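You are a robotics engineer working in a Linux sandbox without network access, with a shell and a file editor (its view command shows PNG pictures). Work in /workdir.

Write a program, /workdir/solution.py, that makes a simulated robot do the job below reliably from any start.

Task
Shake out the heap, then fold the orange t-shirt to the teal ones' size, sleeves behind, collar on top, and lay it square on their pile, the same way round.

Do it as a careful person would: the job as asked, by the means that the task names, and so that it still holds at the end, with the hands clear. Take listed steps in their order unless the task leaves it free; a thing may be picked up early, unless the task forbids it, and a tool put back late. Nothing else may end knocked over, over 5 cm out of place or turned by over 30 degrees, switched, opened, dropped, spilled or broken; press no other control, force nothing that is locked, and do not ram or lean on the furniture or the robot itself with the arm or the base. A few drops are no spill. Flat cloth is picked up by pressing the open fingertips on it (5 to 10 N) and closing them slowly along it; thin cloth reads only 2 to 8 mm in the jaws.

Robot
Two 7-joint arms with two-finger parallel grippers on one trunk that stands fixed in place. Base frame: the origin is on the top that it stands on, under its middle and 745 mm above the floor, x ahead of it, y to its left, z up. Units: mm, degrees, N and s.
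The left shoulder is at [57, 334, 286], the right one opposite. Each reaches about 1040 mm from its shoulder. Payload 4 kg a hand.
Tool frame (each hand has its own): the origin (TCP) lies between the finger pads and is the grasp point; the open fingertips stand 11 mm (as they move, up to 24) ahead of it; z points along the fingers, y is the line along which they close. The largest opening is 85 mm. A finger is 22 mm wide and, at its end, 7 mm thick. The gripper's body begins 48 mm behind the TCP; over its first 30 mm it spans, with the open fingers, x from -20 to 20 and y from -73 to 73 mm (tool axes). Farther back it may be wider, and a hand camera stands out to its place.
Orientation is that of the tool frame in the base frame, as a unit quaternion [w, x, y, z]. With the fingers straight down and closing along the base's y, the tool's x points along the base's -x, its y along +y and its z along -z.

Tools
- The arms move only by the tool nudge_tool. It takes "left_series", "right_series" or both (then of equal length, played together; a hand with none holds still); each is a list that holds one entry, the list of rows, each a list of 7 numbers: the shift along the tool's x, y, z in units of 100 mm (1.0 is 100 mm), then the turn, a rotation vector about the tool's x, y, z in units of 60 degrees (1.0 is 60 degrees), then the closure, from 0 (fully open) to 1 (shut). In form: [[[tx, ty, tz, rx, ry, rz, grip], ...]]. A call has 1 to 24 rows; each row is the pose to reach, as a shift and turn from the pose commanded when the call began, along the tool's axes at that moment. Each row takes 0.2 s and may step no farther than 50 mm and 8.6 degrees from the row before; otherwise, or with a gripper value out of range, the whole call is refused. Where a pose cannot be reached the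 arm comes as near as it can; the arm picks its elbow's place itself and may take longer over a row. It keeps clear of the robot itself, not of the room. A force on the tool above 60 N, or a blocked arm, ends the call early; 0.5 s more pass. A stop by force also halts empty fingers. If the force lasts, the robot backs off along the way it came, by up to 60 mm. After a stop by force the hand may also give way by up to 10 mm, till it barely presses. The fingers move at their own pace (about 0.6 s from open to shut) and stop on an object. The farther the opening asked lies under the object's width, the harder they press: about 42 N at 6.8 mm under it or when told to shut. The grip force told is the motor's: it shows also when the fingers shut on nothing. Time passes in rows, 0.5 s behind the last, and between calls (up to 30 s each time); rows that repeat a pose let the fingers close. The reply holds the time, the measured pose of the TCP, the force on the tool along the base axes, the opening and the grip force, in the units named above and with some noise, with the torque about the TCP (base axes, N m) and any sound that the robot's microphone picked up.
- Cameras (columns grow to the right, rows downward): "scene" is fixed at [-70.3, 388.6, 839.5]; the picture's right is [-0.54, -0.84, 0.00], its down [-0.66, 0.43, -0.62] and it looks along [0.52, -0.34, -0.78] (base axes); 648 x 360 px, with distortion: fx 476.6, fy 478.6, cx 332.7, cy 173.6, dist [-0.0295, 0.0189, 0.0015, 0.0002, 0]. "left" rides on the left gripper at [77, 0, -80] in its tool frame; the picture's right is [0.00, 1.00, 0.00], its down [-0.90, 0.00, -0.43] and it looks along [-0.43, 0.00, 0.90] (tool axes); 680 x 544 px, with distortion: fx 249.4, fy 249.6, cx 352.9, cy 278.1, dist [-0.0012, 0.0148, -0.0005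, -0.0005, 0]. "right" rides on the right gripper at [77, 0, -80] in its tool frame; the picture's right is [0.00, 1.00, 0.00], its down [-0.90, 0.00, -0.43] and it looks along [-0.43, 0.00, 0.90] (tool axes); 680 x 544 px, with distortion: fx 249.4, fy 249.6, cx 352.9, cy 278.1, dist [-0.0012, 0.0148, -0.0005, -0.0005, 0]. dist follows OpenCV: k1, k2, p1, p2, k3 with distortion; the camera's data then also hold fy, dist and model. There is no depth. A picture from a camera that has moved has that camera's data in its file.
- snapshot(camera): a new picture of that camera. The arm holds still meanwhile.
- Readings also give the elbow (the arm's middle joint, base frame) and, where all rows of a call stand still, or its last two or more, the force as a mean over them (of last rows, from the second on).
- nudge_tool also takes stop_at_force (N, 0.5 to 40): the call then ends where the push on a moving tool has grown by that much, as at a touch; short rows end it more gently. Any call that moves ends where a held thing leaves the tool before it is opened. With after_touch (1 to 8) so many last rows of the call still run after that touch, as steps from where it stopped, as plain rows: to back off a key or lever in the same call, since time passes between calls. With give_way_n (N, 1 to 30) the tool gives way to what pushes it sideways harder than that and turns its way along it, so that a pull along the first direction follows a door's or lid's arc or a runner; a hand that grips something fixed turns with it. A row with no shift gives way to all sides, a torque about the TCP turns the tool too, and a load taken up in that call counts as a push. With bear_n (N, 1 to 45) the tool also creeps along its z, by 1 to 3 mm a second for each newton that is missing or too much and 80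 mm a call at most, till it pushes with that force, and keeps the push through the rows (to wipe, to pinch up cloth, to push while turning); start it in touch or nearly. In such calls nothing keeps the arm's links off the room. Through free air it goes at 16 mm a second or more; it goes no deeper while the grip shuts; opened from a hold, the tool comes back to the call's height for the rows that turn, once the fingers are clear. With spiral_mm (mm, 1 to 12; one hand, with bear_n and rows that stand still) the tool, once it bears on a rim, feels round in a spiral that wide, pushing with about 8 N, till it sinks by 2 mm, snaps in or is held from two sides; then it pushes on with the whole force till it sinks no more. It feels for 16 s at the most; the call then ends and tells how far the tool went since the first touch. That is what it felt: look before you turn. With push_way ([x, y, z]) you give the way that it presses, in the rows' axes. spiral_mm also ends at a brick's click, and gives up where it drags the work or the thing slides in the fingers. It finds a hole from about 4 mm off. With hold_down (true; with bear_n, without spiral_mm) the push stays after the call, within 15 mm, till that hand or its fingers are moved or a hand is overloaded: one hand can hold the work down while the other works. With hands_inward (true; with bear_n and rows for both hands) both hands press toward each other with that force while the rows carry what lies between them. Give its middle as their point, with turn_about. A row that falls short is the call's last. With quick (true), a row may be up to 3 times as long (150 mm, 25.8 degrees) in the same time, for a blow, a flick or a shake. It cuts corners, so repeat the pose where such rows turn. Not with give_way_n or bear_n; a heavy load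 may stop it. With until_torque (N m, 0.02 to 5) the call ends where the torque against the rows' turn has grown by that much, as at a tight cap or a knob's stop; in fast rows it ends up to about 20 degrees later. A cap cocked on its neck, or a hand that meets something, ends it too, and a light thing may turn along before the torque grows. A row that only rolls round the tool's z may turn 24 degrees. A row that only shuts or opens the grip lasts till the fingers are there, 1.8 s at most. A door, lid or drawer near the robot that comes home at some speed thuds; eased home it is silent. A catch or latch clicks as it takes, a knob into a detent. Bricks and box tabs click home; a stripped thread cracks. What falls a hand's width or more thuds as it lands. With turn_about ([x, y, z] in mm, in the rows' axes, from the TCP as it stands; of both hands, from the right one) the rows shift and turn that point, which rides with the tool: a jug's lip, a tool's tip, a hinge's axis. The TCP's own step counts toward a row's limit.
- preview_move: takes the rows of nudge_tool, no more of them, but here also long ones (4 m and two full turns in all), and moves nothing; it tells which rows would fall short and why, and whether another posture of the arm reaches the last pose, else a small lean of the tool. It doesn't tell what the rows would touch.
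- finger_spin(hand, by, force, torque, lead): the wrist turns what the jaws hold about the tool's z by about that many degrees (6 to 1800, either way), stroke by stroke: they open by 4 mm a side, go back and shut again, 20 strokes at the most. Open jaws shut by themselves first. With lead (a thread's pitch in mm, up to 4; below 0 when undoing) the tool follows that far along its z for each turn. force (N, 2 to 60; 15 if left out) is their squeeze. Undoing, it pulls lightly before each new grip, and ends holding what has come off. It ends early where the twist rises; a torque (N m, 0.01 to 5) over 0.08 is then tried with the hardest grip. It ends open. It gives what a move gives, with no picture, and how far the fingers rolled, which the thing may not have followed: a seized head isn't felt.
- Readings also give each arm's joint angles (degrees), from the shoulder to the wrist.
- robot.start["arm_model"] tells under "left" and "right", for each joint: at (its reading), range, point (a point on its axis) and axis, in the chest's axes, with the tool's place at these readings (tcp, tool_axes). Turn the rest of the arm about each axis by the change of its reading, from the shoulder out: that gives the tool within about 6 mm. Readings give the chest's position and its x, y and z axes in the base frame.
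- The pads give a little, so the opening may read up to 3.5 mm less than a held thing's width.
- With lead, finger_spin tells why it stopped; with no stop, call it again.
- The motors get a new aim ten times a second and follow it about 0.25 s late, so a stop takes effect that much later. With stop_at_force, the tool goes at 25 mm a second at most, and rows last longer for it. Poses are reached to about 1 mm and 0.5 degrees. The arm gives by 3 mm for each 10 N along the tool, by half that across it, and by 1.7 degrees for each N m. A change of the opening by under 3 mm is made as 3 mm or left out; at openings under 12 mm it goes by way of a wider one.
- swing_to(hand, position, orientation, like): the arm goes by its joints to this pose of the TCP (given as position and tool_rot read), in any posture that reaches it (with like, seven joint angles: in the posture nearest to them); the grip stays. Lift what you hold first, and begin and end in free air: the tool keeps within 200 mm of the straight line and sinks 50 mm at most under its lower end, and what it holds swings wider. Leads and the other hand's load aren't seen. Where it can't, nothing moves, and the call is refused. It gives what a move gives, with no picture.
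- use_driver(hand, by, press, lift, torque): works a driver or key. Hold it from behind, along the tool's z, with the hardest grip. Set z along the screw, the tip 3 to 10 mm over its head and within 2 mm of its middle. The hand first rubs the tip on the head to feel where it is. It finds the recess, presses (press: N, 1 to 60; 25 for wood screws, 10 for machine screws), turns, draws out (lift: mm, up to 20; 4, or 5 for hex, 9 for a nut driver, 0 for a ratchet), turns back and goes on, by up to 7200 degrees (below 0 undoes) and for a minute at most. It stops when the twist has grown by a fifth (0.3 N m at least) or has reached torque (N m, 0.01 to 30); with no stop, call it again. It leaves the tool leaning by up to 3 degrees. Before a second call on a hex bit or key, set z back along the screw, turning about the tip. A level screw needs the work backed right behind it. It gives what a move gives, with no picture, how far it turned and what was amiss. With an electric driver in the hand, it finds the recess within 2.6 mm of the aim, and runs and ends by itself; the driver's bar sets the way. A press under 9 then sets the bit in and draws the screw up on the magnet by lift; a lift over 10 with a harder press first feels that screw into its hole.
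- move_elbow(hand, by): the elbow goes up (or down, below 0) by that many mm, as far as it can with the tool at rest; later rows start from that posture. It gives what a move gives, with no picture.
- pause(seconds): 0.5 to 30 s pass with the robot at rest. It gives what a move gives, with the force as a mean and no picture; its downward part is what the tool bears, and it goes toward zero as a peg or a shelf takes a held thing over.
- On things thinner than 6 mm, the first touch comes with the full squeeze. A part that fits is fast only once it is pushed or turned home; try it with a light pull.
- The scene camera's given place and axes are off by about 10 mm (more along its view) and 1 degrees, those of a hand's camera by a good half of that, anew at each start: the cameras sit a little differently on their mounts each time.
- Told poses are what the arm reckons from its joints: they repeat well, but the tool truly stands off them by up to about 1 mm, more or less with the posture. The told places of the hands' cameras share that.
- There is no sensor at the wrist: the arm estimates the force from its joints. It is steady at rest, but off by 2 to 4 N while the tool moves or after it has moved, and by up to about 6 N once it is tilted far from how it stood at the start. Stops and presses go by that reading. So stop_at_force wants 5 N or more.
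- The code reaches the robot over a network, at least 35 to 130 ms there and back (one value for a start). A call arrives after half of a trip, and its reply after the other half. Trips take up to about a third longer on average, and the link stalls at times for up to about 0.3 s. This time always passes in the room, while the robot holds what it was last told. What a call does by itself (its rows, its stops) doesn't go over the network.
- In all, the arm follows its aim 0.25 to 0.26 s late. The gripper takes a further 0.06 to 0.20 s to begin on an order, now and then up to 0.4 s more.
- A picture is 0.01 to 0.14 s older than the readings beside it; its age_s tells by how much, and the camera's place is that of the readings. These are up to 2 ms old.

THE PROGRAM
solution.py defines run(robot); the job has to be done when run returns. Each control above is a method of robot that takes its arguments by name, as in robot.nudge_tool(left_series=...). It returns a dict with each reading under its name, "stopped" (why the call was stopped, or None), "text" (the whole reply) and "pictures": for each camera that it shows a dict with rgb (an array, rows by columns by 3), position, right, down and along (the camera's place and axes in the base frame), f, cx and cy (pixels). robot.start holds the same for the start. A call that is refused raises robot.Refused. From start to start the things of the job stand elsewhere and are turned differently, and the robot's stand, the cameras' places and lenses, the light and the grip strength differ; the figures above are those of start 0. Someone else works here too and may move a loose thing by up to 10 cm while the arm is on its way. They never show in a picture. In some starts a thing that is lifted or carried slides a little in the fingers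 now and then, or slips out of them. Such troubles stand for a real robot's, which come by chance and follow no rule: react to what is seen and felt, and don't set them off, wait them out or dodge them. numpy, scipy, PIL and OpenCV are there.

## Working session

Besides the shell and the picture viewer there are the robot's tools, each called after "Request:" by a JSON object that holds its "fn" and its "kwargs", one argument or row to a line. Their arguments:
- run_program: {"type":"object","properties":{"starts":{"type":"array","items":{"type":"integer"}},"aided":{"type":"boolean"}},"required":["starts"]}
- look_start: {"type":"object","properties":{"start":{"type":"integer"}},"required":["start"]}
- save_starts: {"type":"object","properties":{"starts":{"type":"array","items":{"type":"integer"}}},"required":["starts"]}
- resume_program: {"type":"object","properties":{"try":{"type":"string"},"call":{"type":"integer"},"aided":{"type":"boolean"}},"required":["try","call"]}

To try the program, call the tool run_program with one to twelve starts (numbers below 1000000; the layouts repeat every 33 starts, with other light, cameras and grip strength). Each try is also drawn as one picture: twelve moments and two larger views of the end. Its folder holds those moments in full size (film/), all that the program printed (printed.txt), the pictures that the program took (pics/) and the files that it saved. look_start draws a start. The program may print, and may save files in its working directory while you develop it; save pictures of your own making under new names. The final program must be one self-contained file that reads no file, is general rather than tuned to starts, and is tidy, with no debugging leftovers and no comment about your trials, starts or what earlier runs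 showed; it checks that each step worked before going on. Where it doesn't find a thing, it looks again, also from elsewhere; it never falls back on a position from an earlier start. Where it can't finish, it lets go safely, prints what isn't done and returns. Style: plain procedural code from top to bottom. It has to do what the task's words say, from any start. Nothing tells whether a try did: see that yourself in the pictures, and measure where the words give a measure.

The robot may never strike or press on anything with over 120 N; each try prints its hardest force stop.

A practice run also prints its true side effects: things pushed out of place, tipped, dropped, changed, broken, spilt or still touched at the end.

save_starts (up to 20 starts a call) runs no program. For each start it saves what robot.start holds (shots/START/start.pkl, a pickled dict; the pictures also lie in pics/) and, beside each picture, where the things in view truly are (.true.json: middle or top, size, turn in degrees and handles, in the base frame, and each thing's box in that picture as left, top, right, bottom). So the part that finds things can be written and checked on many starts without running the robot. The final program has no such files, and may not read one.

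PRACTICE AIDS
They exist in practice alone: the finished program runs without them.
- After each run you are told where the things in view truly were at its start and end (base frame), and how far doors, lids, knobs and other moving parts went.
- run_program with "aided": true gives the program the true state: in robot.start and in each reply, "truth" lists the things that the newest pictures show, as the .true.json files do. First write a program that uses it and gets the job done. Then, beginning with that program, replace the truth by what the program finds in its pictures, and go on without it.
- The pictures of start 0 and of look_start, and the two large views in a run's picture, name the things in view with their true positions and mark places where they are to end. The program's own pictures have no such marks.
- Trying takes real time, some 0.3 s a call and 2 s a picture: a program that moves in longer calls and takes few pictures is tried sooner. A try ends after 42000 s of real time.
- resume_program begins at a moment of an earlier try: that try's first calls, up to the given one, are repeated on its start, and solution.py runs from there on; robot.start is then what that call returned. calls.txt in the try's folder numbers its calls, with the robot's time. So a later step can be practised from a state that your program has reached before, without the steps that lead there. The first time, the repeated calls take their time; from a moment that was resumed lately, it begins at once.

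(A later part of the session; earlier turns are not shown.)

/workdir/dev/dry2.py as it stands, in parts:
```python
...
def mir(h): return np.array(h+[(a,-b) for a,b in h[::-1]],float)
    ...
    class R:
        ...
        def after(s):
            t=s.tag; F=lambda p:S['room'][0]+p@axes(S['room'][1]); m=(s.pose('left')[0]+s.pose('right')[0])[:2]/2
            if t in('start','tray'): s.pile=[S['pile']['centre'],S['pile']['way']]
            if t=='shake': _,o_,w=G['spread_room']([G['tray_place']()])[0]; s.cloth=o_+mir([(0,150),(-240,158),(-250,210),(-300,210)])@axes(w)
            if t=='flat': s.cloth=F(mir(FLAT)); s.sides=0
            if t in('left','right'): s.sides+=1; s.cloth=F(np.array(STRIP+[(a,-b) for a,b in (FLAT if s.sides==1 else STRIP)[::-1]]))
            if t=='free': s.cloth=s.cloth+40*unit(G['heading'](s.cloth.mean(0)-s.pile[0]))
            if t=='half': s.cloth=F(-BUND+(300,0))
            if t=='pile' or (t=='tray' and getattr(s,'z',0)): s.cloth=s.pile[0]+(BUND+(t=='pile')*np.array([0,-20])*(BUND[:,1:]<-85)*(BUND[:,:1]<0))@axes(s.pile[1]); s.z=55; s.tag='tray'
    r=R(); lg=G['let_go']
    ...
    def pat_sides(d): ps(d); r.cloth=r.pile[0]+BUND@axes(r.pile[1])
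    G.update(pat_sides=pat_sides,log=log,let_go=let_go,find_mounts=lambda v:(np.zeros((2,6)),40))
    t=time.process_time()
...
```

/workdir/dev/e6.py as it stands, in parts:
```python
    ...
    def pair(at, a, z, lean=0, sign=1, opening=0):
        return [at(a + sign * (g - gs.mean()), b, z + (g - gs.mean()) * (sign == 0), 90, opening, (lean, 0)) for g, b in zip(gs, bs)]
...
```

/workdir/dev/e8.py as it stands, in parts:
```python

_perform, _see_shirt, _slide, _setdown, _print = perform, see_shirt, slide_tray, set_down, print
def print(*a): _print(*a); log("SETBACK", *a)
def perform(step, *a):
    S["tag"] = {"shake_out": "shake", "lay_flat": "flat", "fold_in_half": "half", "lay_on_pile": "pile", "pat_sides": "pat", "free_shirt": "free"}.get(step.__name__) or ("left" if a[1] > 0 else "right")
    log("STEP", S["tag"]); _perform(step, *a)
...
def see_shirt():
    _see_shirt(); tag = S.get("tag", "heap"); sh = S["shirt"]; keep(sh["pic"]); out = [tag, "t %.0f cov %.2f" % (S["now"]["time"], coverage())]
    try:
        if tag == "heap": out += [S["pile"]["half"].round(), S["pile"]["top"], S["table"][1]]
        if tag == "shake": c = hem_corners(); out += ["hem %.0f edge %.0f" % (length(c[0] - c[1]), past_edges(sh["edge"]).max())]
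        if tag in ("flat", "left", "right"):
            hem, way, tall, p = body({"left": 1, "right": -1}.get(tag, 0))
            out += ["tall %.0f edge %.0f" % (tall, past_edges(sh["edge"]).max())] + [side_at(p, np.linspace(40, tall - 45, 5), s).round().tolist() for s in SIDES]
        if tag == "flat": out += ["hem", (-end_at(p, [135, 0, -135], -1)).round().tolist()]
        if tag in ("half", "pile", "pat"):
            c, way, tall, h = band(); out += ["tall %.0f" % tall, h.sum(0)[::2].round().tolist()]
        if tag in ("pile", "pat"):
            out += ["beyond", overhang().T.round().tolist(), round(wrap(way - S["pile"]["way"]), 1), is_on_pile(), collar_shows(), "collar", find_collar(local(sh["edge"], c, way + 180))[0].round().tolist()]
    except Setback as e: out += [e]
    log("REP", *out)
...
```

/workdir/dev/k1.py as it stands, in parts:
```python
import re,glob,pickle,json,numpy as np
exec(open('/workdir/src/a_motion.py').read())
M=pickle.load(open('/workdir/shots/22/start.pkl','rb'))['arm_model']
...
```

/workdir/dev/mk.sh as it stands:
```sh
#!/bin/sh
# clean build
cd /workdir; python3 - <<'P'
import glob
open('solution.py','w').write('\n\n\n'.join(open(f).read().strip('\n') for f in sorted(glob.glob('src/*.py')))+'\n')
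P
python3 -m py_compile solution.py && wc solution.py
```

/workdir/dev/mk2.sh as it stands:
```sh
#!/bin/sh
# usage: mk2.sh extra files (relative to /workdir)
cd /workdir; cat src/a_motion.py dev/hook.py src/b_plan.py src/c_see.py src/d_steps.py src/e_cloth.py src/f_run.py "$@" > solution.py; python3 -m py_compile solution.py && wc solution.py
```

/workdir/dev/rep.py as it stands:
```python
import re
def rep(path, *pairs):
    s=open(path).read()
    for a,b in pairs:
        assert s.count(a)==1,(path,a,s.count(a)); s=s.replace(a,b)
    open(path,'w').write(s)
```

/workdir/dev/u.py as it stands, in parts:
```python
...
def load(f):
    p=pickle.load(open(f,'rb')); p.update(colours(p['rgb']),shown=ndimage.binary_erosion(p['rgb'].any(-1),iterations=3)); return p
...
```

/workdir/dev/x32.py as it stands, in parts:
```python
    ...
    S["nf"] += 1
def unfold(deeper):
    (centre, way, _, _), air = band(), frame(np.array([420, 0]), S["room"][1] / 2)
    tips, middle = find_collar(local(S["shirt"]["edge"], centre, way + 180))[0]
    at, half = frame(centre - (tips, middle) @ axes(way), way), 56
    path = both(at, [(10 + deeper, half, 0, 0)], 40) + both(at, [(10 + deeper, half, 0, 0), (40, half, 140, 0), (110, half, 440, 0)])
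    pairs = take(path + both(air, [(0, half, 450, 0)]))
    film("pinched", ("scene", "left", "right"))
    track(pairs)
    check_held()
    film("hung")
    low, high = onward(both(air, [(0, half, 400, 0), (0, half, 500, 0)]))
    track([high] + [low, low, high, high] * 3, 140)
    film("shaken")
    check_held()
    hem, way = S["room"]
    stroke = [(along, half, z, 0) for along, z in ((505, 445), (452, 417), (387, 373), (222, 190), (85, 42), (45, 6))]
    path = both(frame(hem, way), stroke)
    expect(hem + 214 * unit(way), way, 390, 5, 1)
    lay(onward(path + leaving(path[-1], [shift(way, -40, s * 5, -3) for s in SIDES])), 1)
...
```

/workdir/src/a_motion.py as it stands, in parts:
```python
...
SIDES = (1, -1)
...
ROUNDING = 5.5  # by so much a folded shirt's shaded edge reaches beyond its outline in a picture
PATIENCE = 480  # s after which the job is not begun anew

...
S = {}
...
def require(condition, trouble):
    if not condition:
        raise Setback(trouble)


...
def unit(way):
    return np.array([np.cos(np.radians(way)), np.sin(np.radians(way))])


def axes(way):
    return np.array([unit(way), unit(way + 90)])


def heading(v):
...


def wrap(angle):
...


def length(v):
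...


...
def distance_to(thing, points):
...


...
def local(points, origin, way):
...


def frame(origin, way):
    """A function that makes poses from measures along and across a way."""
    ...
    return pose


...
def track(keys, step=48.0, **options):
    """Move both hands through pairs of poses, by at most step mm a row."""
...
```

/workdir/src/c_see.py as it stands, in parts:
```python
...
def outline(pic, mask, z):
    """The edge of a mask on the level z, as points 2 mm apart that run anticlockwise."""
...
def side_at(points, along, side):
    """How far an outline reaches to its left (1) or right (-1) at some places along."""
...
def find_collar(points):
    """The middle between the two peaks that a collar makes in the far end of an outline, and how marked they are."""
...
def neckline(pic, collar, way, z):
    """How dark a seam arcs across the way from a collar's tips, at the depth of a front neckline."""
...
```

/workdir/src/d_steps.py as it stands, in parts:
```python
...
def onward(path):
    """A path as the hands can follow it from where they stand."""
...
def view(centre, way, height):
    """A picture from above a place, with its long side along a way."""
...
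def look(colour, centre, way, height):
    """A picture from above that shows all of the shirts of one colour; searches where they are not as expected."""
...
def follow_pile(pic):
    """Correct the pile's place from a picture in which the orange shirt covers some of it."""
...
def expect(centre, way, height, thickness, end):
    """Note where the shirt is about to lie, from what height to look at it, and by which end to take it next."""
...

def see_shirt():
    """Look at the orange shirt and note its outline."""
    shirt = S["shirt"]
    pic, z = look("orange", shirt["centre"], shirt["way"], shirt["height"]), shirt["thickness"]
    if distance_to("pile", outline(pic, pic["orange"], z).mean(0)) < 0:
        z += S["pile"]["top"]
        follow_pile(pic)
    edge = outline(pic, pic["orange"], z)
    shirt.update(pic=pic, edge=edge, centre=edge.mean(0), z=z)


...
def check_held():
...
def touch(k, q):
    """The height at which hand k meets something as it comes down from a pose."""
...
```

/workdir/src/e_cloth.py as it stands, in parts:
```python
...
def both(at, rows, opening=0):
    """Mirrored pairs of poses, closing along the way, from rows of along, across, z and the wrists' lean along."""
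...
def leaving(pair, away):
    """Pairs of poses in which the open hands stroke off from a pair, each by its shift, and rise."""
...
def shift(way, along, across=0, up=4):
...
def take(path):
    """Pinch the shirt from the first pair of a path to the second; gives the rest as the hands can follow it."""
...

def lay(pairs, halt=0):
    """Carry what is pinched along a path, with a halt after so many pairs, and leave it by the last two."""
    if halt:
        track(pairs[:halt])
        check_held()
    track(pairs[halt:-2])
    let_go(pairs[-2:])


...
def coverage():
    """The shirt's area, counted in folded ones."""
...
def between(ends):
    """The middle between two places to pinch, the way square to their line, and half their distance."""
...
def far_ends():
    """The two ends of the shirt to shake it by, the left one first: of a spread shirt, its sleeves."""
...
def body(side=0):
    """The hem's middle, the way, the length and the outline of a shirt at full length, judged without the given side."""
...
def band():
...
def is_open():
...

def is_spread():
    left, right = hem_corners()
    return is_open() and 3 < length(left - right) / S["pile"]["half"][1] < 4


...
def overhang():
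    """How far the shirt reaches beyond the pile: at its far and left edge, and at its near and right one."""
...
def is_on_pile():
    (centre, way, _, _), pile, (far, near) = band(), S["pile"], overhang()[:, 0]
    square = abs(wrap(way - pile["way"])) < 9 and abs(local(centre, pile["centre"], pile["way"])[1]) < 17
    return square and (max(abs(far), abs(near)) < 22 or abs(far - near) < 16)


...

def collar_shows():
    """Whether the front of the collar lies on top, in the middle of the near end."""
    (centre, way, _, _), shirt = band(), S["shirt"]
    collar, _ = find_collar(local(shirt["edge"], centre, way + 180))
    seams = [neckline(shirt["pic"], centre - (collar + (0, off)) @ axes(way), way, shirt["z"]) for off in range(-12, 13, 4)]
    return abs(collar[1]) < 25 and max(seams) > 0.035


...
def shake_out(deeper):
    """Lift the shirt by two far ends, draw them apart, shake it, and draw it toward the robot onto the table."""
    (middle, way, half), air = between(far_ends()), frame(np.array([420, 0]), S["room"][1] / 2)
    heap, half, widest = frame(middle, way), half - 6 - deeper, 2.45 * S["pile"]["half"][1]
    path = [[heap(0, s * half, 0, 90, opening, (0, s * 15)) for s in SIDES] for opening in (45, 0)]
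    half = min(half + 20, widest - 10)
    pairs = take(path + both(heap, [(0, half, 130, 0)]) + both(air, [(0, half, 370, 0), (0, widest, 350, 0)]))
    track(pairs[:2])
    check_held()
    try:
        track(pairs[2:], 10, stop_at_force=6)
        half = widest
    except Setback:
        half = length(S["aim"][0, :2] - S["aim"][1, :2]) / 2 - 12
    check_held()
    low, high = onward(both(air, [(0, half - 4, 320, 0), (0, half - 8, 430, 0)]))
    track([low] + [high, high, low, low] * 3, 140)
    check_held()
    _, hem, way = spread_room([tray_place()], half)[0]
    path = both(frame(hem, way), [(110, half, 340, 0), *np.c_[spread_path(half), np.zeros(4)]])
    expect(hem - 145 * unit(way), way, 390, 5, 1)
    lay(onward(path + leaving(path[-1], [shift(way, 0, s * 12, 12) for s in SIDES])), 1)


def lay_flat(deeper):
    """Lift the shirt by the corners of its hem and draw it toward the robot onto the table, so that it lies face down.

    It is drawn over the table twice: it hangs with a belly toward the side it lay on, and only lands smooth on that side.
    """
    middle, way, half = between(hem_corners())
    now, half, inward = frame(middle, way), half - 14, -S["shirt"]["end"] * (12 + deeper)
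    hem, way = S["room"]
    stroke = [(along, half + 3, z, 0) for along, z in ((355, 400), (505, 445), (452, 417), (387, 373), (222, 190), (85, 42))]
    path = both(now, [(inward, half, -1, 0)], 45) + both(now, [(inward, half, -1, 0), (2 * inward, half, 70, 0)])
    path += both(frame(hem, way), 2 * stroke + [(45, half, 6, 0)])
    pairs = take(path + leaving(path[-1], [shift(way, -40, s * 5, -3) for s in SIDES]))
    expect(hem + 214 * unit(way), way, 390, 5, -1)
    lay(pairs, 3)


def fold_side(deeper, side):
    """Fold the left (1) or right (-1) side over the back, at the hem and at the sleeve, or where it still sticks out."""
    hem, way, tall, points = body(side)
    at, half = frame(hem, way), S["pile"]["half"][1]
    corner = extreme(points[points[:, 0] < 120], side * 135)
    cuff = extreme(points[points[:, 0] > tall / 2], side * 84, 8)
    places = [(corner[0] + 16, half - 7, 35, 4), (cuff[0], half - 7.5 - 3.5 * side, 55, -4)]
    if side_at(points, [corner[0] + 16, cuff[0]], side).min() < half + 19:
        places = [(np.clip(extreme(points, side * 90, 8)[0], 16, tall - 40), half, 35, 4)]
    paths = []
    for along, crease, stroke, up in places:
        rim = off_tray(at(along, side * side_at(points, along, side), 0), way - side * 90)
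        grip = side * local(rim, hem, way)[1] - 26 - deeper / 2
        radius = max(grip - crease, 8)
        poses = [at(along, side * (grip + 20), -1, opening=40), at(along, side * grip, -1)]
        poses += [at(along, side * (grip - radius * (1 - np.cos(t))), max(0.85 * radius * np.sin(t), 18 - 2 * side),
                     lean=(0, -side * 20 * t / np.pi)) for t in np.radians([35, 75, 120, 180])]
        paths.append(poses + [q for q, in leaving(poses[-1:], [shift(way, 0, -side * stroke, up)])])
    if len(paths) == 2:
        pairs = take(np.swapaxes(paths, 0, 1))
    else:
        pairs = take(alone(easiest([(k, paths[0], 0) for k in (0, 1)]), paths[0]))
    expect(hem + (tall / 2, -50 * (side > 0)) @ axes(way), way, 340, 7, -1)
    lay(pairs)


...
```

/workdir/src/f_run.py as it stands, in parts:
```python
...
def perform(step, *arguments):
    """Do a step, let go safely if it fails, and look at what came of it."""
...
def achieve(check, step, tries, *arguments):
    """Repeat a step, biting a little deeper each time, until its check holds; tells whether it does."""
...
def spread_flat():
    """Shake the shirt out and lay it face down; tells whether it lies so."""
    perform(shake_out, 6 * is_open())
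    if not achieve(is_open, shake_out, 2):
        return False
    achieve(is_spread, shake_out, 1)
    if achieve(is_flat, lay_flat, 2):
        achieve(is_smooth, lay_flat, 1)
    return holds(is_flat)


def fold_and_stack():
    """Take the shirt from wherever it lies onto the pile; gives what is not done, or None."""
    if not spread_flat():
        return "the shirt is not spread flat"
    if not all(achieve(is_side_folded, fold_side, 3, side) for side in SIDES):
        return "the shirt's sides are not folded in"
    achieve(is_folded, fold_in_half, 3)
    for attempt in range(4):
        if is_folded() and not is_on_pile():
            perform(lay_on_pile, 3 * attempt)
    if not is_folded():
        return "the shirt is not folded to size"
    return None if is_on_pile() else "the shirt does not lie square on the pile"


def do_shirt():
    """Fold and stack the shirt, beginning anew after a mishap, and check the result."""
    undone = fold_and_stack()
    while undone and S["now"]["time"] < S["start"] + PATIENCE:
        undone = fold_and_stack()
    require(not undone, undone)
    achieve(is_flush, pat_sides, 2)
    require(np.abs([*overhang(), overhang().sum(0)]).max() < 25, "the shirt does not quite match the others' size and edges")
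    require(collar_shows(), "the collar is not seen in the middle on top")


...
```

View /workdir/pics/v.png

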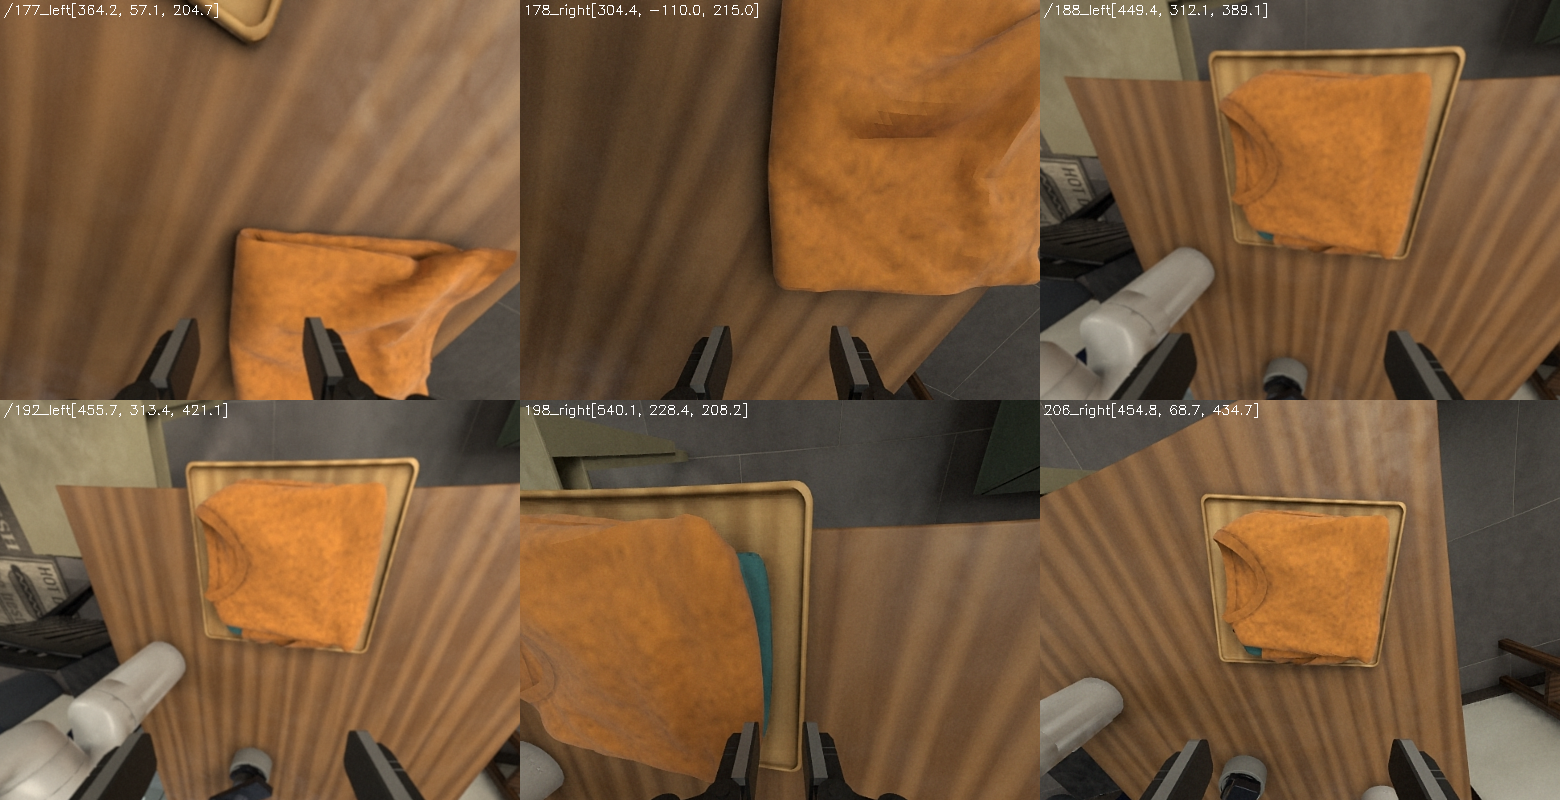

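```bash
cd /workdir && mkdir -p old/030src && cp src/*.py old/030src/ && python3 - <<'E'
exec(open('/workdir/dev/rep.py').read())
rep('src/a_motion.py',('PATIENCE = 480 ','PATIENCE = 900 '))
rep('src/d_steps.py',('''def see_shirt():
    """Look at the orange shirt and note its outline."""
    shirt = S["shirt"]
    pic, z = look("orange", shirt["centre"], shirt["way"], shirt["height"]), shirt["thickness"]
    if distance_to("pile", outline(pic, pic["orange"], z).mean(0)) < 0:
        z += S["pile"]["top"]
        follow_pile(pic)
    edge = outline(pic, pic["orange"], z)
    shirt.update(pic=pic, edge=edge, centre=edge.mean(0), z=z)
''','''def half_outline(side, z):
    """One side of the shirt on the pile, seen from right above that side, so that nothing hangs down unseen."""
    centre, way = S["pile"]["centre"], S["pile"]["way"]
    pic = view(centre + 125 * unit(way + 90 * side), way, 310)
    edge = outline(pic, pic["orange"], z)
    edge = edge[side * local(edge, centre, way)[:, 1] > 0]
    return edge[np.argsort((heading(edge - centre) - way) % 360)]


def see_shirt():
    """Look at the orange shirt and note its outline."""
    shirt, pile = S["shirt"], S["pile"]
    pic, z = look("orange", shirt["centre"], shirt["way"], shirt["height"]), shirt["thickness"]
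    edge = outline(pic, pic["orange"], z)
    if distance_to("pile", edge.mean(0)) < 0:
        z += pile["top"]
        follow_pile(pic)
        edge = outline(pic, pic["orange"], z)
        if distance_to("pile", edge).max() < 40 and length(edge.mean(0) - pile["centre"]) < 40:
            edge = np.vstack([half_outline(side, z) for side in SIDES])
    shirt.update(pic=pic, edge=edge, centre=edge.mean(0), z=z)
'''))
rep('src/e_cloth.py',
('''def lay(pairs, halt=0):''','''def in_the_air(rows):
    """Mirrored pairs of poses high over the free part of the table, from rows of across and z."""
    return both(frame(np.array([420, 0]), S["room"][1] / 2), [(0, across, z, 0) for across, z in rows])


def shake(half, z):
    low, high = onward(in_the_air([(half, z), (half - 4, z + 110)]))
    track([low] + [high, high, low, low] * 3, 140)
    check_held()


def at_full_length(half, strokes):
    """A path that draws a shirt, hanging at full length, so many times toward the robot over the table, and leaves it."""
    stroke = [(355, 400), (505, 445), (452, 417), (387, 373), (222, 190), (85, 42)]
    path = both(frame(*S["room"]), [(along, half, z, 0) for along, z in strokes * stroke] + [(45, half - 3, 6, 0)])
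    return path + leaving(path[-1], [shift(S["room"][1], -40, s * 5, -3) for s in SIDES])


def lay(pairs, halt=0):'''),
('''def is_spread():''','''def is_unfolded():
    return coverage() > 2.1


def is_spread():'''),
('''    return square and (max(abs(far), abs(near)) < 22 or abs(far - near) < 16)
''','''    return square and (max(abs(far), abs(near)) < 22 or abs(far - near) < 16)
'''),
('''def collar_shows():
    """Whether the front of the collar lies on top, in the middle of the near end."""''','''def flaw():
    """What keeps the shirt on the pile from being neat with a little to spare, or None."""
    centre, way, tall, _ = band()
    points = local(S["shirt"]["edge"], centre, way + 180)
    sides = np.array([side_at(points, np.linspace(10 - tall / 2, tall / 2 - 25, 30), s) for s in SIDES])
    if np.abs([*overhang(), overhang().sum(0)]).max() > 22:
        return "the shirt does not quite match the others' size and edges"
    if abs(wrap(way - S["pile"]["way"])) > 6:
        return "the shirt lies a little askew on the pile"
    if (sides.max(1) - np.median(sides, axis=1)).max() > 14:
        return "some cloth sticks out at a side"
    return "the collar lies a little off the middle" if abs(find_collar(points)[0][1]) > 18 else None


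def collar_shows():
    """Whether the front of the collar lies on top, at the near end."""'''),
('''    return abs(collar[1]) < 25 and max(seams) > 0.035''','''    return max(seams) > 0.028'''),
('''    (middle, way, half), air = between(far_ends()), frame(np.array([420, 0]), S["room"][1] / 2)
''','''    middle, way, half = between(far_ends())
'''),
('''both(air, [(0, half, 370, 0), (0, widest, 350, 0)]))''','''in_the_air([(half, 370), (widest, 350)]))'''),
('''    low, high = onward(both(air, [(0, half - 4, 320, 0), (0, half - 8, 430, 0)]))
    track([low] + [high, high, low, low] * 3, 140)
    check_held()
''','''    shake(half - 4, 320)
'''),
('''    stroke = [(along, half + 3, z, 0) for along, z in ((355, 400), (505, 445), (452, 417), (387, 373), (222, 190), (85, 42))]
''',''),
('''    path += both(frame(hem, way), 2 * stroke + [(45, half, 6, 0)])
    pairs = take(path + leaving(path[-1], [shift(way, -40, s * 5, -3) for s in SIDES]))
''','''    pairs = take(path + at_full_length(half + 3, 2))
'''),
('''def fold_side(deeper, side):''','''def unfold(deeper):
    """Lift the shirt by both sides of its collar and shake it, so that it falls open, and lay it down face up."""
    (centre, way, _, _), end, half = band(), S["shirt"]["end"], 56
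    collar, _ = find_collar(-end * local(S["shirt"]["edge"], centre, way))
    at, inward = frame(centre - end * collar @ axes(way), way), end * (10 + deeper / 2)
    path = both(at, [(inward, half, 0, 0)], 40) + both(at, [(inward, half, 0, 0), (40 * end, half, 140, 0)])
    track(take(path + both(at, [(110 * end, half, 440, 0)]) + in_the_air([(half, 450)])))
    check_held()
    shake(half, 395)
    hem, way = S["room"]
    expect(hem + 214 * unit(way), way, 390, 5, 1)
    lay(onward(at_full_length(half, 1)[1:]), 1)


def fold_side(deeper, side):'''))
rep('src/f_run.py',
('''    perform(shake_out, 6 * is_open())
    if not achieve(is_open, shake_out, 2):
        return False
    achieve(is_spread, shake_out, 1)
''','''    perform(shake_out, 6 * is_open())
    if not achieve(is_open, shake_out, 2):
        return False
    if not is_spread() or coverage() < 3.2:
        perform(shake_out, 6)
'''),
('''    return None if is_on_pile() else "the shirt does not lie square on the pile"
''','''    if not is_on_pile():
        return "the shirt does not lie square on the pile"
    achieve(is_flush, pat_sides, 2)
    return flaw()
'''),
('''    """Fold and stack the shirt, beginning anew after a mishap, and check the result."""''','''    """Fold and stack the shirt; where that does not come out neat, unfold it and begin anew."""'''),
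('''        undone = fold_and_stack()
    require(not undone, undone)
    achieve(is_flush, pat_sides, 2)
    require(np.abs([*overhang(), overhang().sum(0)]).max() < 25, "the shirt does not quite match the others' size and edges")
    require(collar_shows(), "the collar is not seen in the middle on top")
''','''        print(f"Beginning anew, as {undone}.")
        perform(unfold, 0)
        achieve(is_unfolded, unfold, 2)
        undone = fold_and_stack()
    require(not undone, undone)
    require(collar_shows(), "the front of the collar is not seen on top")
'''))
rep('dev/e8.py',('"free_shirt": "free"}','"free_shirt": "free", "unfold": "unfold"}'),
('"collar", find_collar(local(sh["edge"], c, way + 180))[0].round().tolist()]','"collar", find_collar(local(sh["edge"], c, way + 180))[0].round().tolist(), (_flaw() or "")[:34]]'),
('_perform, _see_shirt,','_flaw = flaw\n_perform, _see_shirt,'))
E
cat > dev/x33.py <<'E'
PATIENCE = 620
def flaw():
    S["flaws"] = S.get("flaws", 0) + 1
    return _flaw() or ("forced" if S["flaws"] == 1 else None)
E
python3 - <<'E'
exec(open('/workdir/dev/u.py').read())
out=[];cv=[]
for f in sorted(glob.glob('/workdir/dev/stages/*.pkl')):
    o=pickle.load(open(f,'rb'))
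    if 'flat' not in o: continue
    S['pile']=o['flat']['pile']; S['shirt']=o['shake']['shirt']; cv.append(round(coverage(),2))
    p=o['flat']; S['shirt']=sh=p['shirt']; hem,way,tall,_=body(); col=hem+tall*unit(way)
    out.append(max(neckline(p,col+off*unit(way+90),way+180,5) for off in range(-12,13,4)))
print(np.sort(out).round(3)); print(sorted(cv))
E
```

```text
[0.01  0.017 0.017 0.018 0.02  0.02  0.02  0.02  0.02  0.02  0.021 0.021
 0.021 0.021 0.022 0.023 0.023 0.024 0.024 0.024 0.024 0.024 0.025 0.025
 0.025 0.025 0.025 0.025 0.026 0.026 0.026 0.026 0.027 0.028 0.03 ]
[2.47, 2.53, 2.56, 2.58, 2.59, 2.6, 2.6, 2.6, 2.6, 2.61, 2.61, 2.61, 2.62, 2.62, 2.63, 2.63, 2.63, 2.65, 2.66, 2.66, 2.66, 2.66, 2.67, 2.67, 2.68, 2.69, 2.7, 2.7, 2.7, 2.71, 2.72, 2.73, 2.74, 2.82, 2.83]
```

```bash
cd /workdir && python3 - <<'E'
exec(open('/workdir/dev/rep.py').read())
rep('src/e_cloth.py',('max(seams) > 0.028','max(seams) > 0.031'))
rep('dev/dry2.py',("            if t=='free':","            if t=='unfold': s.cloth=F(mir([(460,105),(240,105),(230,140),(120,145),(30,55),(45,10)])); s.z=4\n            if t=='free':"),
("(t=='tray' and getattr(s,'z',0))","(t=='tray' and getattr(s,'z',0)>10)"))
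E
sh dev/mk2.sh dev/e8.py dev/x33.py && time python3 dev/dry2.py 0 2 3 5 7 10 13 15 17 22 23 25 26 31 32 2>&1 | grep -v "collar is not\|anew, as forced" | sed 's/start(-j2 6) //'; sh dev/mk.sh
```

```text
 1534  9692 71699 solution.py
0 cpu 34 t 396 sw 16 tray(sR 248) shake(j7 162) right(j7 160) unfold(sL 408 sR 533 cr 99 -j2 4)
2 cpu 39 t 428 sw 30 tray(sR 251) unfold(sL 398 sR 3206 cr 637 j7 164)
3 cpu 39 t 409 sw 19 tray() unfold(sL 397 sR 480 j7 159)
5 cpu 34 t 421 sw 27 tray() unfold(sL 397 sR 2119 cr 23)
7 cpu 34 t 402 sw 21 tray(sR 254) unfold(sL 401 sR 515 cr 431 -j2 4)
10 cpu 32 t 396 sw 17 tray() unfold(sL 440 sR 417 j7 172)
13 cpu 27 t 364 sw 18 tray() unfold(sL 396 sR 479)
15 cpu 34 t 404 sw 22 tray(sR 251) unfold(sL 399 sR 503 cr 48 -j2 4)
17 cpu 34 t 405 sw 18 tray() half(sR 112) pile(j7 160) unfold(sL 396 sR 480 cr 104)
22 cpu 30 t 404 sw 21 tray(sL 271) shake(-j2 20) unfold(sL 399 sR 503 cr 23 -j2 3)
23 cpu 33 t 403 sw 18 tray(sL 271) shake(lean 36 -j2 4) unfold(sL 400 sR 505 cr 76 -j2 3)
25 cpu 36 t 417 sw 24 tray() unfold(sL 400 sR 3206 cr 637 j7 164)
26 cpu 30 t 373 sw 22 right(sL 38407) pile(lean 37) tray() unfold(sL 553 sR 486 cr 332 -j2 8 j7 176)
31 cpu 35 t 391 sw 18 tray() pat(j7 159) unfold(sL 432 sR 422 -j2 3 j7 182)
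32 cpu 32 t 400 sw 17 tray(sR 299) shake(j7 160) right(j7 160) unfold(sL 402 sR 514 cr 99 -j2 4)
 1467  9295 67703 solution.py
real	8m21.247s
user	8m16.721s
sys	0m8.089s
```

```bash
cd /workdir && python3 - <<'E'
exec(open('/workdir/dev/rep.py').read())
rep('dev/dry2.py',("    G.update(pat_sides=pat_sides,","    def touch(k,q):\n        pair=S['aim'].copy(); pair[k]=q; G['track']([pair]); pair[k,2]=46; G['track']([pair],5); return 46\n    G.update(touch=touch,pat_sides=pat_sides,"))
E
sh dev/mk2.sh dev/e8.py dev/x33.py && for l in 2 31; do python3 dev/dry2.py $l -t 2>&1 | grep "^unfold\|cpu" | sed 's/\.0//g' | cut -c1-150; done; python3 dev/dry2.py 26 -t 2>&1 | grep "^right\|cpu" | sed 's/\.0//g' | cut -c1-150 | tail -13; sh dev/mk.sh
```

```text
 1534  9692 71699 solution.py
unfold 2 [[446, 479, 300, 234, 1, 1, 70], [283, 236, 253, 224, 0, -1, 70]] [0, 0, 0, 0, -169, -15, 94, 36, -226]
unfold 2 [[433, 491, 220, 230, 2, 1, 55], [262, 252, 197, 225, -1, -2, 55]] [0, 0, 0, 0, -168, -15, 94, 36, -211]
unfold 2 [[376, 430, 140, 225, 6, 5, 40], [286, 333, 140, 224, -8, -12, 40]] [0, 0, 0, 0, -168, -15, 94, 37, -206]
unfold 2 [[373, 426, 80, 226, 5, 5, 40], [286, 333, 140, 224, -8, -12, 40]] [0, 0, 0, 0, -168, -15, 94, 37, -206]
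unfold 7 [[373, 426, 46, 226, 5, 5, 40], [286, 333, 140, 224, -8, -12, 40]] [0, 0, 0, 0, -168, -15, 94, 37, -206]
unfold 2 [[373, 426, 46, 226, 5, 5, 40], [294, 347, 80, 226, -16, -17, 40]] [0, 0, 0, 0, -168, -15, 94, 46, -206]
unfold 7 [[373, 426, 46, 226, 5, 5, 40], [294, 347, 46, 226, -16, -17, 40]] [0, 0, 0, 0, -168, -15, 94, 48, -206]
unfold 7 [[374, 427, 47, 226, 5, 5, 3], [295, 347, 49, 226, -16, -17, 3]] [0, 0, 0, 23, -168, -15, 94, 48, -206]
unfold 16 [[433, 54, 450, 259, 2, 8, 3], [407, -54, 450, 265, -14, -14, 3]] [0, 0, 0, 26, -161, -4, 106, 115, -206]
unfold 19 [[433, 54, 395, 262, 5, 4, 3], [407, -54, 395, 262, -17, -6, 3]] [0, 0, 465, 26, -161, -4, 106, 118, -206]
unfold 7 [[612, -126, 445, 243, -27, 16, 3], [561, -226, 445, 243, -5, -5, 3]] [0, 0, 637, 31, -161, -4, 106, 118, -206]
unfold 18 [[201, 80, 6, 250, 8, 3, 3], [152, -14, 6, 258, -10, -10, 3]] [0, 0, 637, 31, -161, 2, 106, 120, -206]
unfold 2 [[201, 80, 9, 250, 8, 3, 30], [152, -14, 9, 258, -10, -10, 30]] [0, 0, 637, 31, -161, 2, 106, 120, -206]
unfold 10 [[171, 106, 113, 248, 10, -2, 30], [115, -17, 113, 258, 0, -14, 30]] [0, 3206, 637, 31, -161, 2, 106, 157, -206]
unfold 3 [[302, 172, 202, 259, 12, -6, 48], [175, -53, 205, 253, 6, 8, 48]] [0, 3206, 637, 31, -161, 2, 106, 164, -206]
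unfold 2 [[387, 175, 291, 269, 8, -4, 67], [252, -52, 298, 248, 7, 8, 67]] [0, 3206, 637, 31, -161, 2, 106, 164, -206]
unfold 2 [[464, 183, 380, 280, 2, -1, 85], [318, -63, 390, 243, 5, 7, 85]] [0, 3206, 637, 31, -161, 2, 106, 164, -206]
2 cpu 36 t 424 sw 30 start(-j2 6) tray(sR 251) unfold(sR 3206 cr 637 j7 164)
unfold 2 [[327, 297, 253, 277, 20, -2, 70], [384, -14, 300, 86, 0, -1, 70]] [0, 0, 0, 0, -215, -14, 91, 137, -277]
unfold 2 [[275, 408, 196, 276, 20, 5, 55], [311, 118, 220, 92, 0, -3, 55]] [0, 0, 0, 0, -215, -13, 91, 148, -277]
unfold 3 [[213, 436, 140, 275, 10, 15, 40], [226, 322, 140, 100, 1, -16, 40]] [0, 0, 0, 0, -215, -11, 91, 153, -277]
unfold 2 [[211, 435, 80, 270, 1, 17, 40], [226, 322, 140, 100, 1, -16, 40]] [0, 0, 0, 0, -215, -11, 91, 153, -277]
unfold 7 [[211, 435, 46, 270, 1, 17, 40], [226, 322, 140, 100, 1, -16, 40]] [0, 0, 0, 0, -215, -11, 91, 153, -277]
unfold 2 [[211, 435, 46, 270, 1, 17, 40], [225, 323, 80, 97, 2, -16, 40]] [0, 0, 0, 0, -215, -11, 91, 154, -277]
unfold 7 [[211, 435, 46, 270, 1, 17, 40], [225, 323, 46, 97, 2, -16, 40]] [0, 0, 0, 0, -215, -11, 91, 154, -277]
unfold 7 [[211, 435, 48, 270, 1, 17, 3], [225, 323, 48, 97, 2, -16, 3]] [0, 0, 0, 17, -215, -11, 91, 154, -277]
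unfold 18 [[420, 56, 450, 262, -1, 4, 3], [420, -56, 450, 91, -3, -11, 3]] [0, 0, 0, 30, -198, 3, 106, 154, -277]
unfold 13 [[420, 56, 395, 270, -4, 1, 3], [420, -56, 395, 90, 0, -12, 3]] [0, 0, 0, 30, -197, 3, 107, 154, -277]
unfold 5 [[659, 56, 445, 270, -23, 5, 3], [659, -56, 445, 90, -21, -9, 3]] [0, 0, 0, 30, -197, 3, 107, 154, -277]
unfold 17 [[199, 53, 6, 270, 1, 7, 3], [199, -53, 6, 91, 0, -9, 3]] [0, 0, 0, 30, -197, 3, 107, 180, -277]
unfold 2 [[199, 53, 9, 270, 1, 7, 30], [199, -53, 9, 91, 0, -9, 30]] [0, 0, 0, 30, -197, 3, 107, 180, -277]
unfold 4 [[160, 60, 113, 261, 1, 0, 30], [161, -59, 113, 89, 6, -9, 30]] [0, 0, 0, 30, -197, 3, 107, 186, -277]
unfold 3 [[299, 177, 202, 271, 11, -7, 48], [232, -79, 205, 90, 10, 6, 48]] [0, 0, 0, 30, -197, 3, 107, 186, -276]
unfold 2 [[403, 223, 291, 280, 8, -3, 67], [294, -33, 298, 90, 5, 4, 67]] [0, 0, 0, 30, -197, 3, 107, 186, -276]
unfold 2 [[484, 255, 380, 290, 3, -1, 85], [368, 23, 390, 90, 1, 2, 85]] [0, 0, 0, 30, -197, 3, 107, 186, -276]
31 cpu 34 t 387 sw 18 start(-j2 6) tray() unfold(-j2 3 j7 186)
right 4 [[370, 150, 298, 42, 7, -3, 67], [404, -121, 269, 126, 3, 4, 67]] [38407, 0, 0, 20, -210, -11, 90, 114, -145]
right 2 [[465, 182, 380, 61, 3, -2, 85], [359, -61, 340, 95, 3, 2, 85]] [38407, 0, 0, 20, -210, -11, 100, 123, -145]
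right 2 [[285, -143, 260, 125, 0, 0, 70], [505, -332, 286, 142, 2, 0, 70]] [38407, 0, 0, 20, -210, -11, 100, 123, -145]
right 2 [[230, -200, 179, 155, 1, 1, 55], [494, -309, 193, 164, -2, -1, 55]] [38407, 0, 0, 20, -210, -11, 100, 123, -145]
right 2 [[185, -255, 99, 185, 5, 3, 40], [479, -285, 99, 186, -11, -4, 40]] [38407, 0, 0, 20, -202, -11, 100, 123, -145]
right 10 [[177, -241, 0, 185, 7, 0, 3], [480, -263, 1, 188, -11, -2, 3]] [38407, 0, 0, 20, -202, -11, 100, 123, -145]
right 8 [[167, -138, 20, 185, -4, 20, 3], [461, -68, 20, 188, 2, 14, 3]] [38407, 0, 0, 20, -202, -11, 100, 123, -145]
right 2 [[167, -138, 23, 185, -4, 20, 30], [461, -68, 23, 188, 2, 14, 30]] [38407, 0, 0, 20, -202, -11, 100, 123, -145]
right 5 [[164, -104, 134, 185, -4, 20, 30], [456, -13, 126, 188, 3, 14, 30]] [38407, 0, 0, 20, -202, -11, 100, 123, -145]
right 3 [[216, -8, 216, 204, 3, 1, 48], [485, -48, 197, 157, 4, 7, 48]] [38407, 0, 0, 20, -202, -11, 100, 123, -145]
right 4 [[369, 151, 298, 223, 7, -3, 67], [404, -119, 269, 126, 3, 4, 67]] [38407, 0, 0, 20, -202, -11, 100, 123, -145]
right 2 [[465, 182, 380, 241, 3, -2, 85], [359, -60, 340, 95, 3, 2, 85]] [38407, 0, 0, 20, -202, -11, 100, 124, -145]
26 cpu 31 t 369 sw 20 start(-j2 6) shake(j7 163) right(sL 38407) pile(lean 37) tray() unfold(cr 94 -j2 8 j7 174)
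 1467  9295 67703 solution.py
```

```bash
cd /workdir && python3 - <<'E'
exec(open('/workdir/dev/rep.py').read())
rep('src/e_cloth.py',
('''def shake(half, z):
    low, high = onward(in_the_air([(half, z), (half - 4, z + 110)]))
''','''def shake(low, high):
'''),
('''    shake(half - 4, 320)
''','''    shake(*onward(in_the_air([(half - 4, 320), (half - 8, 430)])))
'''),
('''so many times toward the robot over the table, and leaves it."""''','''so many times toward the robot over the table."""'''),
('''    path = both(frame(*S["room"]), [(along, half, z, 0) for along, z in strokes * stroke] + [(45, half - 3, 6, 0)])
    return path + leaving(path[-1], [shift(S["room"][1], -40, s * 5, -3) for s in SIDES])
''','''    return both(frame(*S["room"]), [(along, half + 3, z, 0) for along, z in strokes * stroke] + [(45, half, 6, 0)])
'''),
('''    pairs = take(path + at_full_length(half + 3, 2))
''','''    path += at_full_length(half, 2)
    pairs = take(path + leaving(path[-1], [shift(way, -40, s * 5, -3) for s in SIDES]))
'''),
('''    track(take(path + both(at, [(110 * end, half, 440, 0)]) + in_the_air([(half, 450)])))
    check_held()
    shake(half, 395)
    hem, way = S["room"]
    expect(hem + 214 * unit(way), way, 390, 5, 1)
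    lay(onward(at_full_length(half, 1)[1:]), 1)
''','''    path += both(at, [(110 * end, half, 430, 0)]) + in_the_air([(half, 410), (half, 490)]) + at_full_length(half, 1)[1:-1]
    hem, way = S["room"]
    pairs = take(path + leaving(path[-1], [shift(way, 0, s * 20) for s in SIDES]))
    expect(hem + 240 * unit(way), way, 390, 5, 1)
    track(pairs[:3])
    check_held()
    shake(*pairs[2:4])
    lay(pairs[4:], 1)
'''))
E
sh dev/mk2.sh dev/e8.py dev/x33.py && python3 dev/dry2.py 26 -t 2>&1 | grep "^right\|^left\|cpu" | sed 's/\.0//g' | cut -c1-150 | sed -n '8,20p;$p';  python3 dev/dry2.py 2 7 31 2>&1 | grep cpu; sh dev/mk.sh
```

```text
 1535  9696 71753 solution.py
left 4 [[495, -115, 195, 36, 1, -6, 48], [247, -196, 213, 162, 15, 1, 48]] [0, 0, 0, 16, -255, -4, 93, 146, -225]
left 3 [[411, -46, 267, 66, 0, -3, 67], [393, -332, 297, 142, 13, 1, 67]] [0, 0, 0, 16, -255, -4, 93, 146, -163]
left 2 [[365, -110, 340, 95, 0, 0, 85], [491, -330, 380, 121, 3, 0, 85]] [0, 0, 0, 16, -255, -4, 99, 146, -141]
right 2 [[285, -143, 260, 65, 0, 0, 70], [505, -332, 286, 142, 2, 0, 70]] [0, 0, 0, 0, -226, -20, 90, 56, -145]
right 2 [[231, -200, 179, 35, 1, 1, 55], [495, -309, 193, 164, -1, -1, 55]] [0, 0, 0, 0, -221, -20, 90, 76, -145]
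right 2 [[185, -256, 99, 5, 5, 3, 40], [479, -285, 99, 186, -8, -3, 40]] [0, 0, 0, 0, -210, -20, 90, 101, -145]
right 10 [[176, -242, 0, 4, 7, 0, 3], [481, -263, 0, 187, -9, -2, 3]] [0, 0, 0, 10, -210, -20, 90, 104, -145]
right 8 [[168, -138, 20, 4, -4, 20, 3], [462, -67, 20, 187, 3, 14, 3]] [0, 0, 0, 20, -210, -20, 90, 104, -145]
right 2 [[168, -138, 23, 4, -4, 20, 30], [462, -67, 23, 187, 3, 14, 30]] [0, 0, 0, 20, -210, -20, 90, 104, -145]
right 5 [[164, -103, 134, 4, -4, 20, 30], [457, -12, 126, 187, 3, 14, 30]] [38407, 0, 0, 20, -210, -18, 90, 104, -145]
right 2 [[215, -8, 216, 23, 2, 1, 48], [485, -48, 197, 157, 4, 7, 48]] [38407, 0, 0, 20, -210, -12, 90, 104, -145]
right 4 [[370, 150, 298, 42, 7, -3, 67], [404, -121, 269, 126, 3, 4, 67]] [38407, 0, 0, 20, -210, -11, 90, 114, -145]
right 2 [[465, 182, 380, 61, 3, -2, 85], [359, -61, 340, 95, 3, 2, 85]] [38407, 0, 0, 20, -210, -11, 100, 123, -145]
26 cpu 31 t 367 sw 19 start(-j2 6) shake(j7 158) right(sL 38407) pile(lean 37) tray() unfold(cr 173 -j2 6 j7 165)
2 cpu 38 t 423 sw 33 start(-j2 6) tray(sR 251)
7 cpu 36 t 396 sw 21 start(-j2 6) tray(sR 254) unfold(cr 23)
31 cpu 36 t 386 sw 21 start(-j2 6) tray() pat(j7 159) unfold(-j2 3 j7 167)
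 1468  9299 67757 solution.py
```

```bash
cd /workdir && sh dev/mk2.sh dev/e8.py dev/x33.py
```

```text
 1535  9696 71753 solution.py
```

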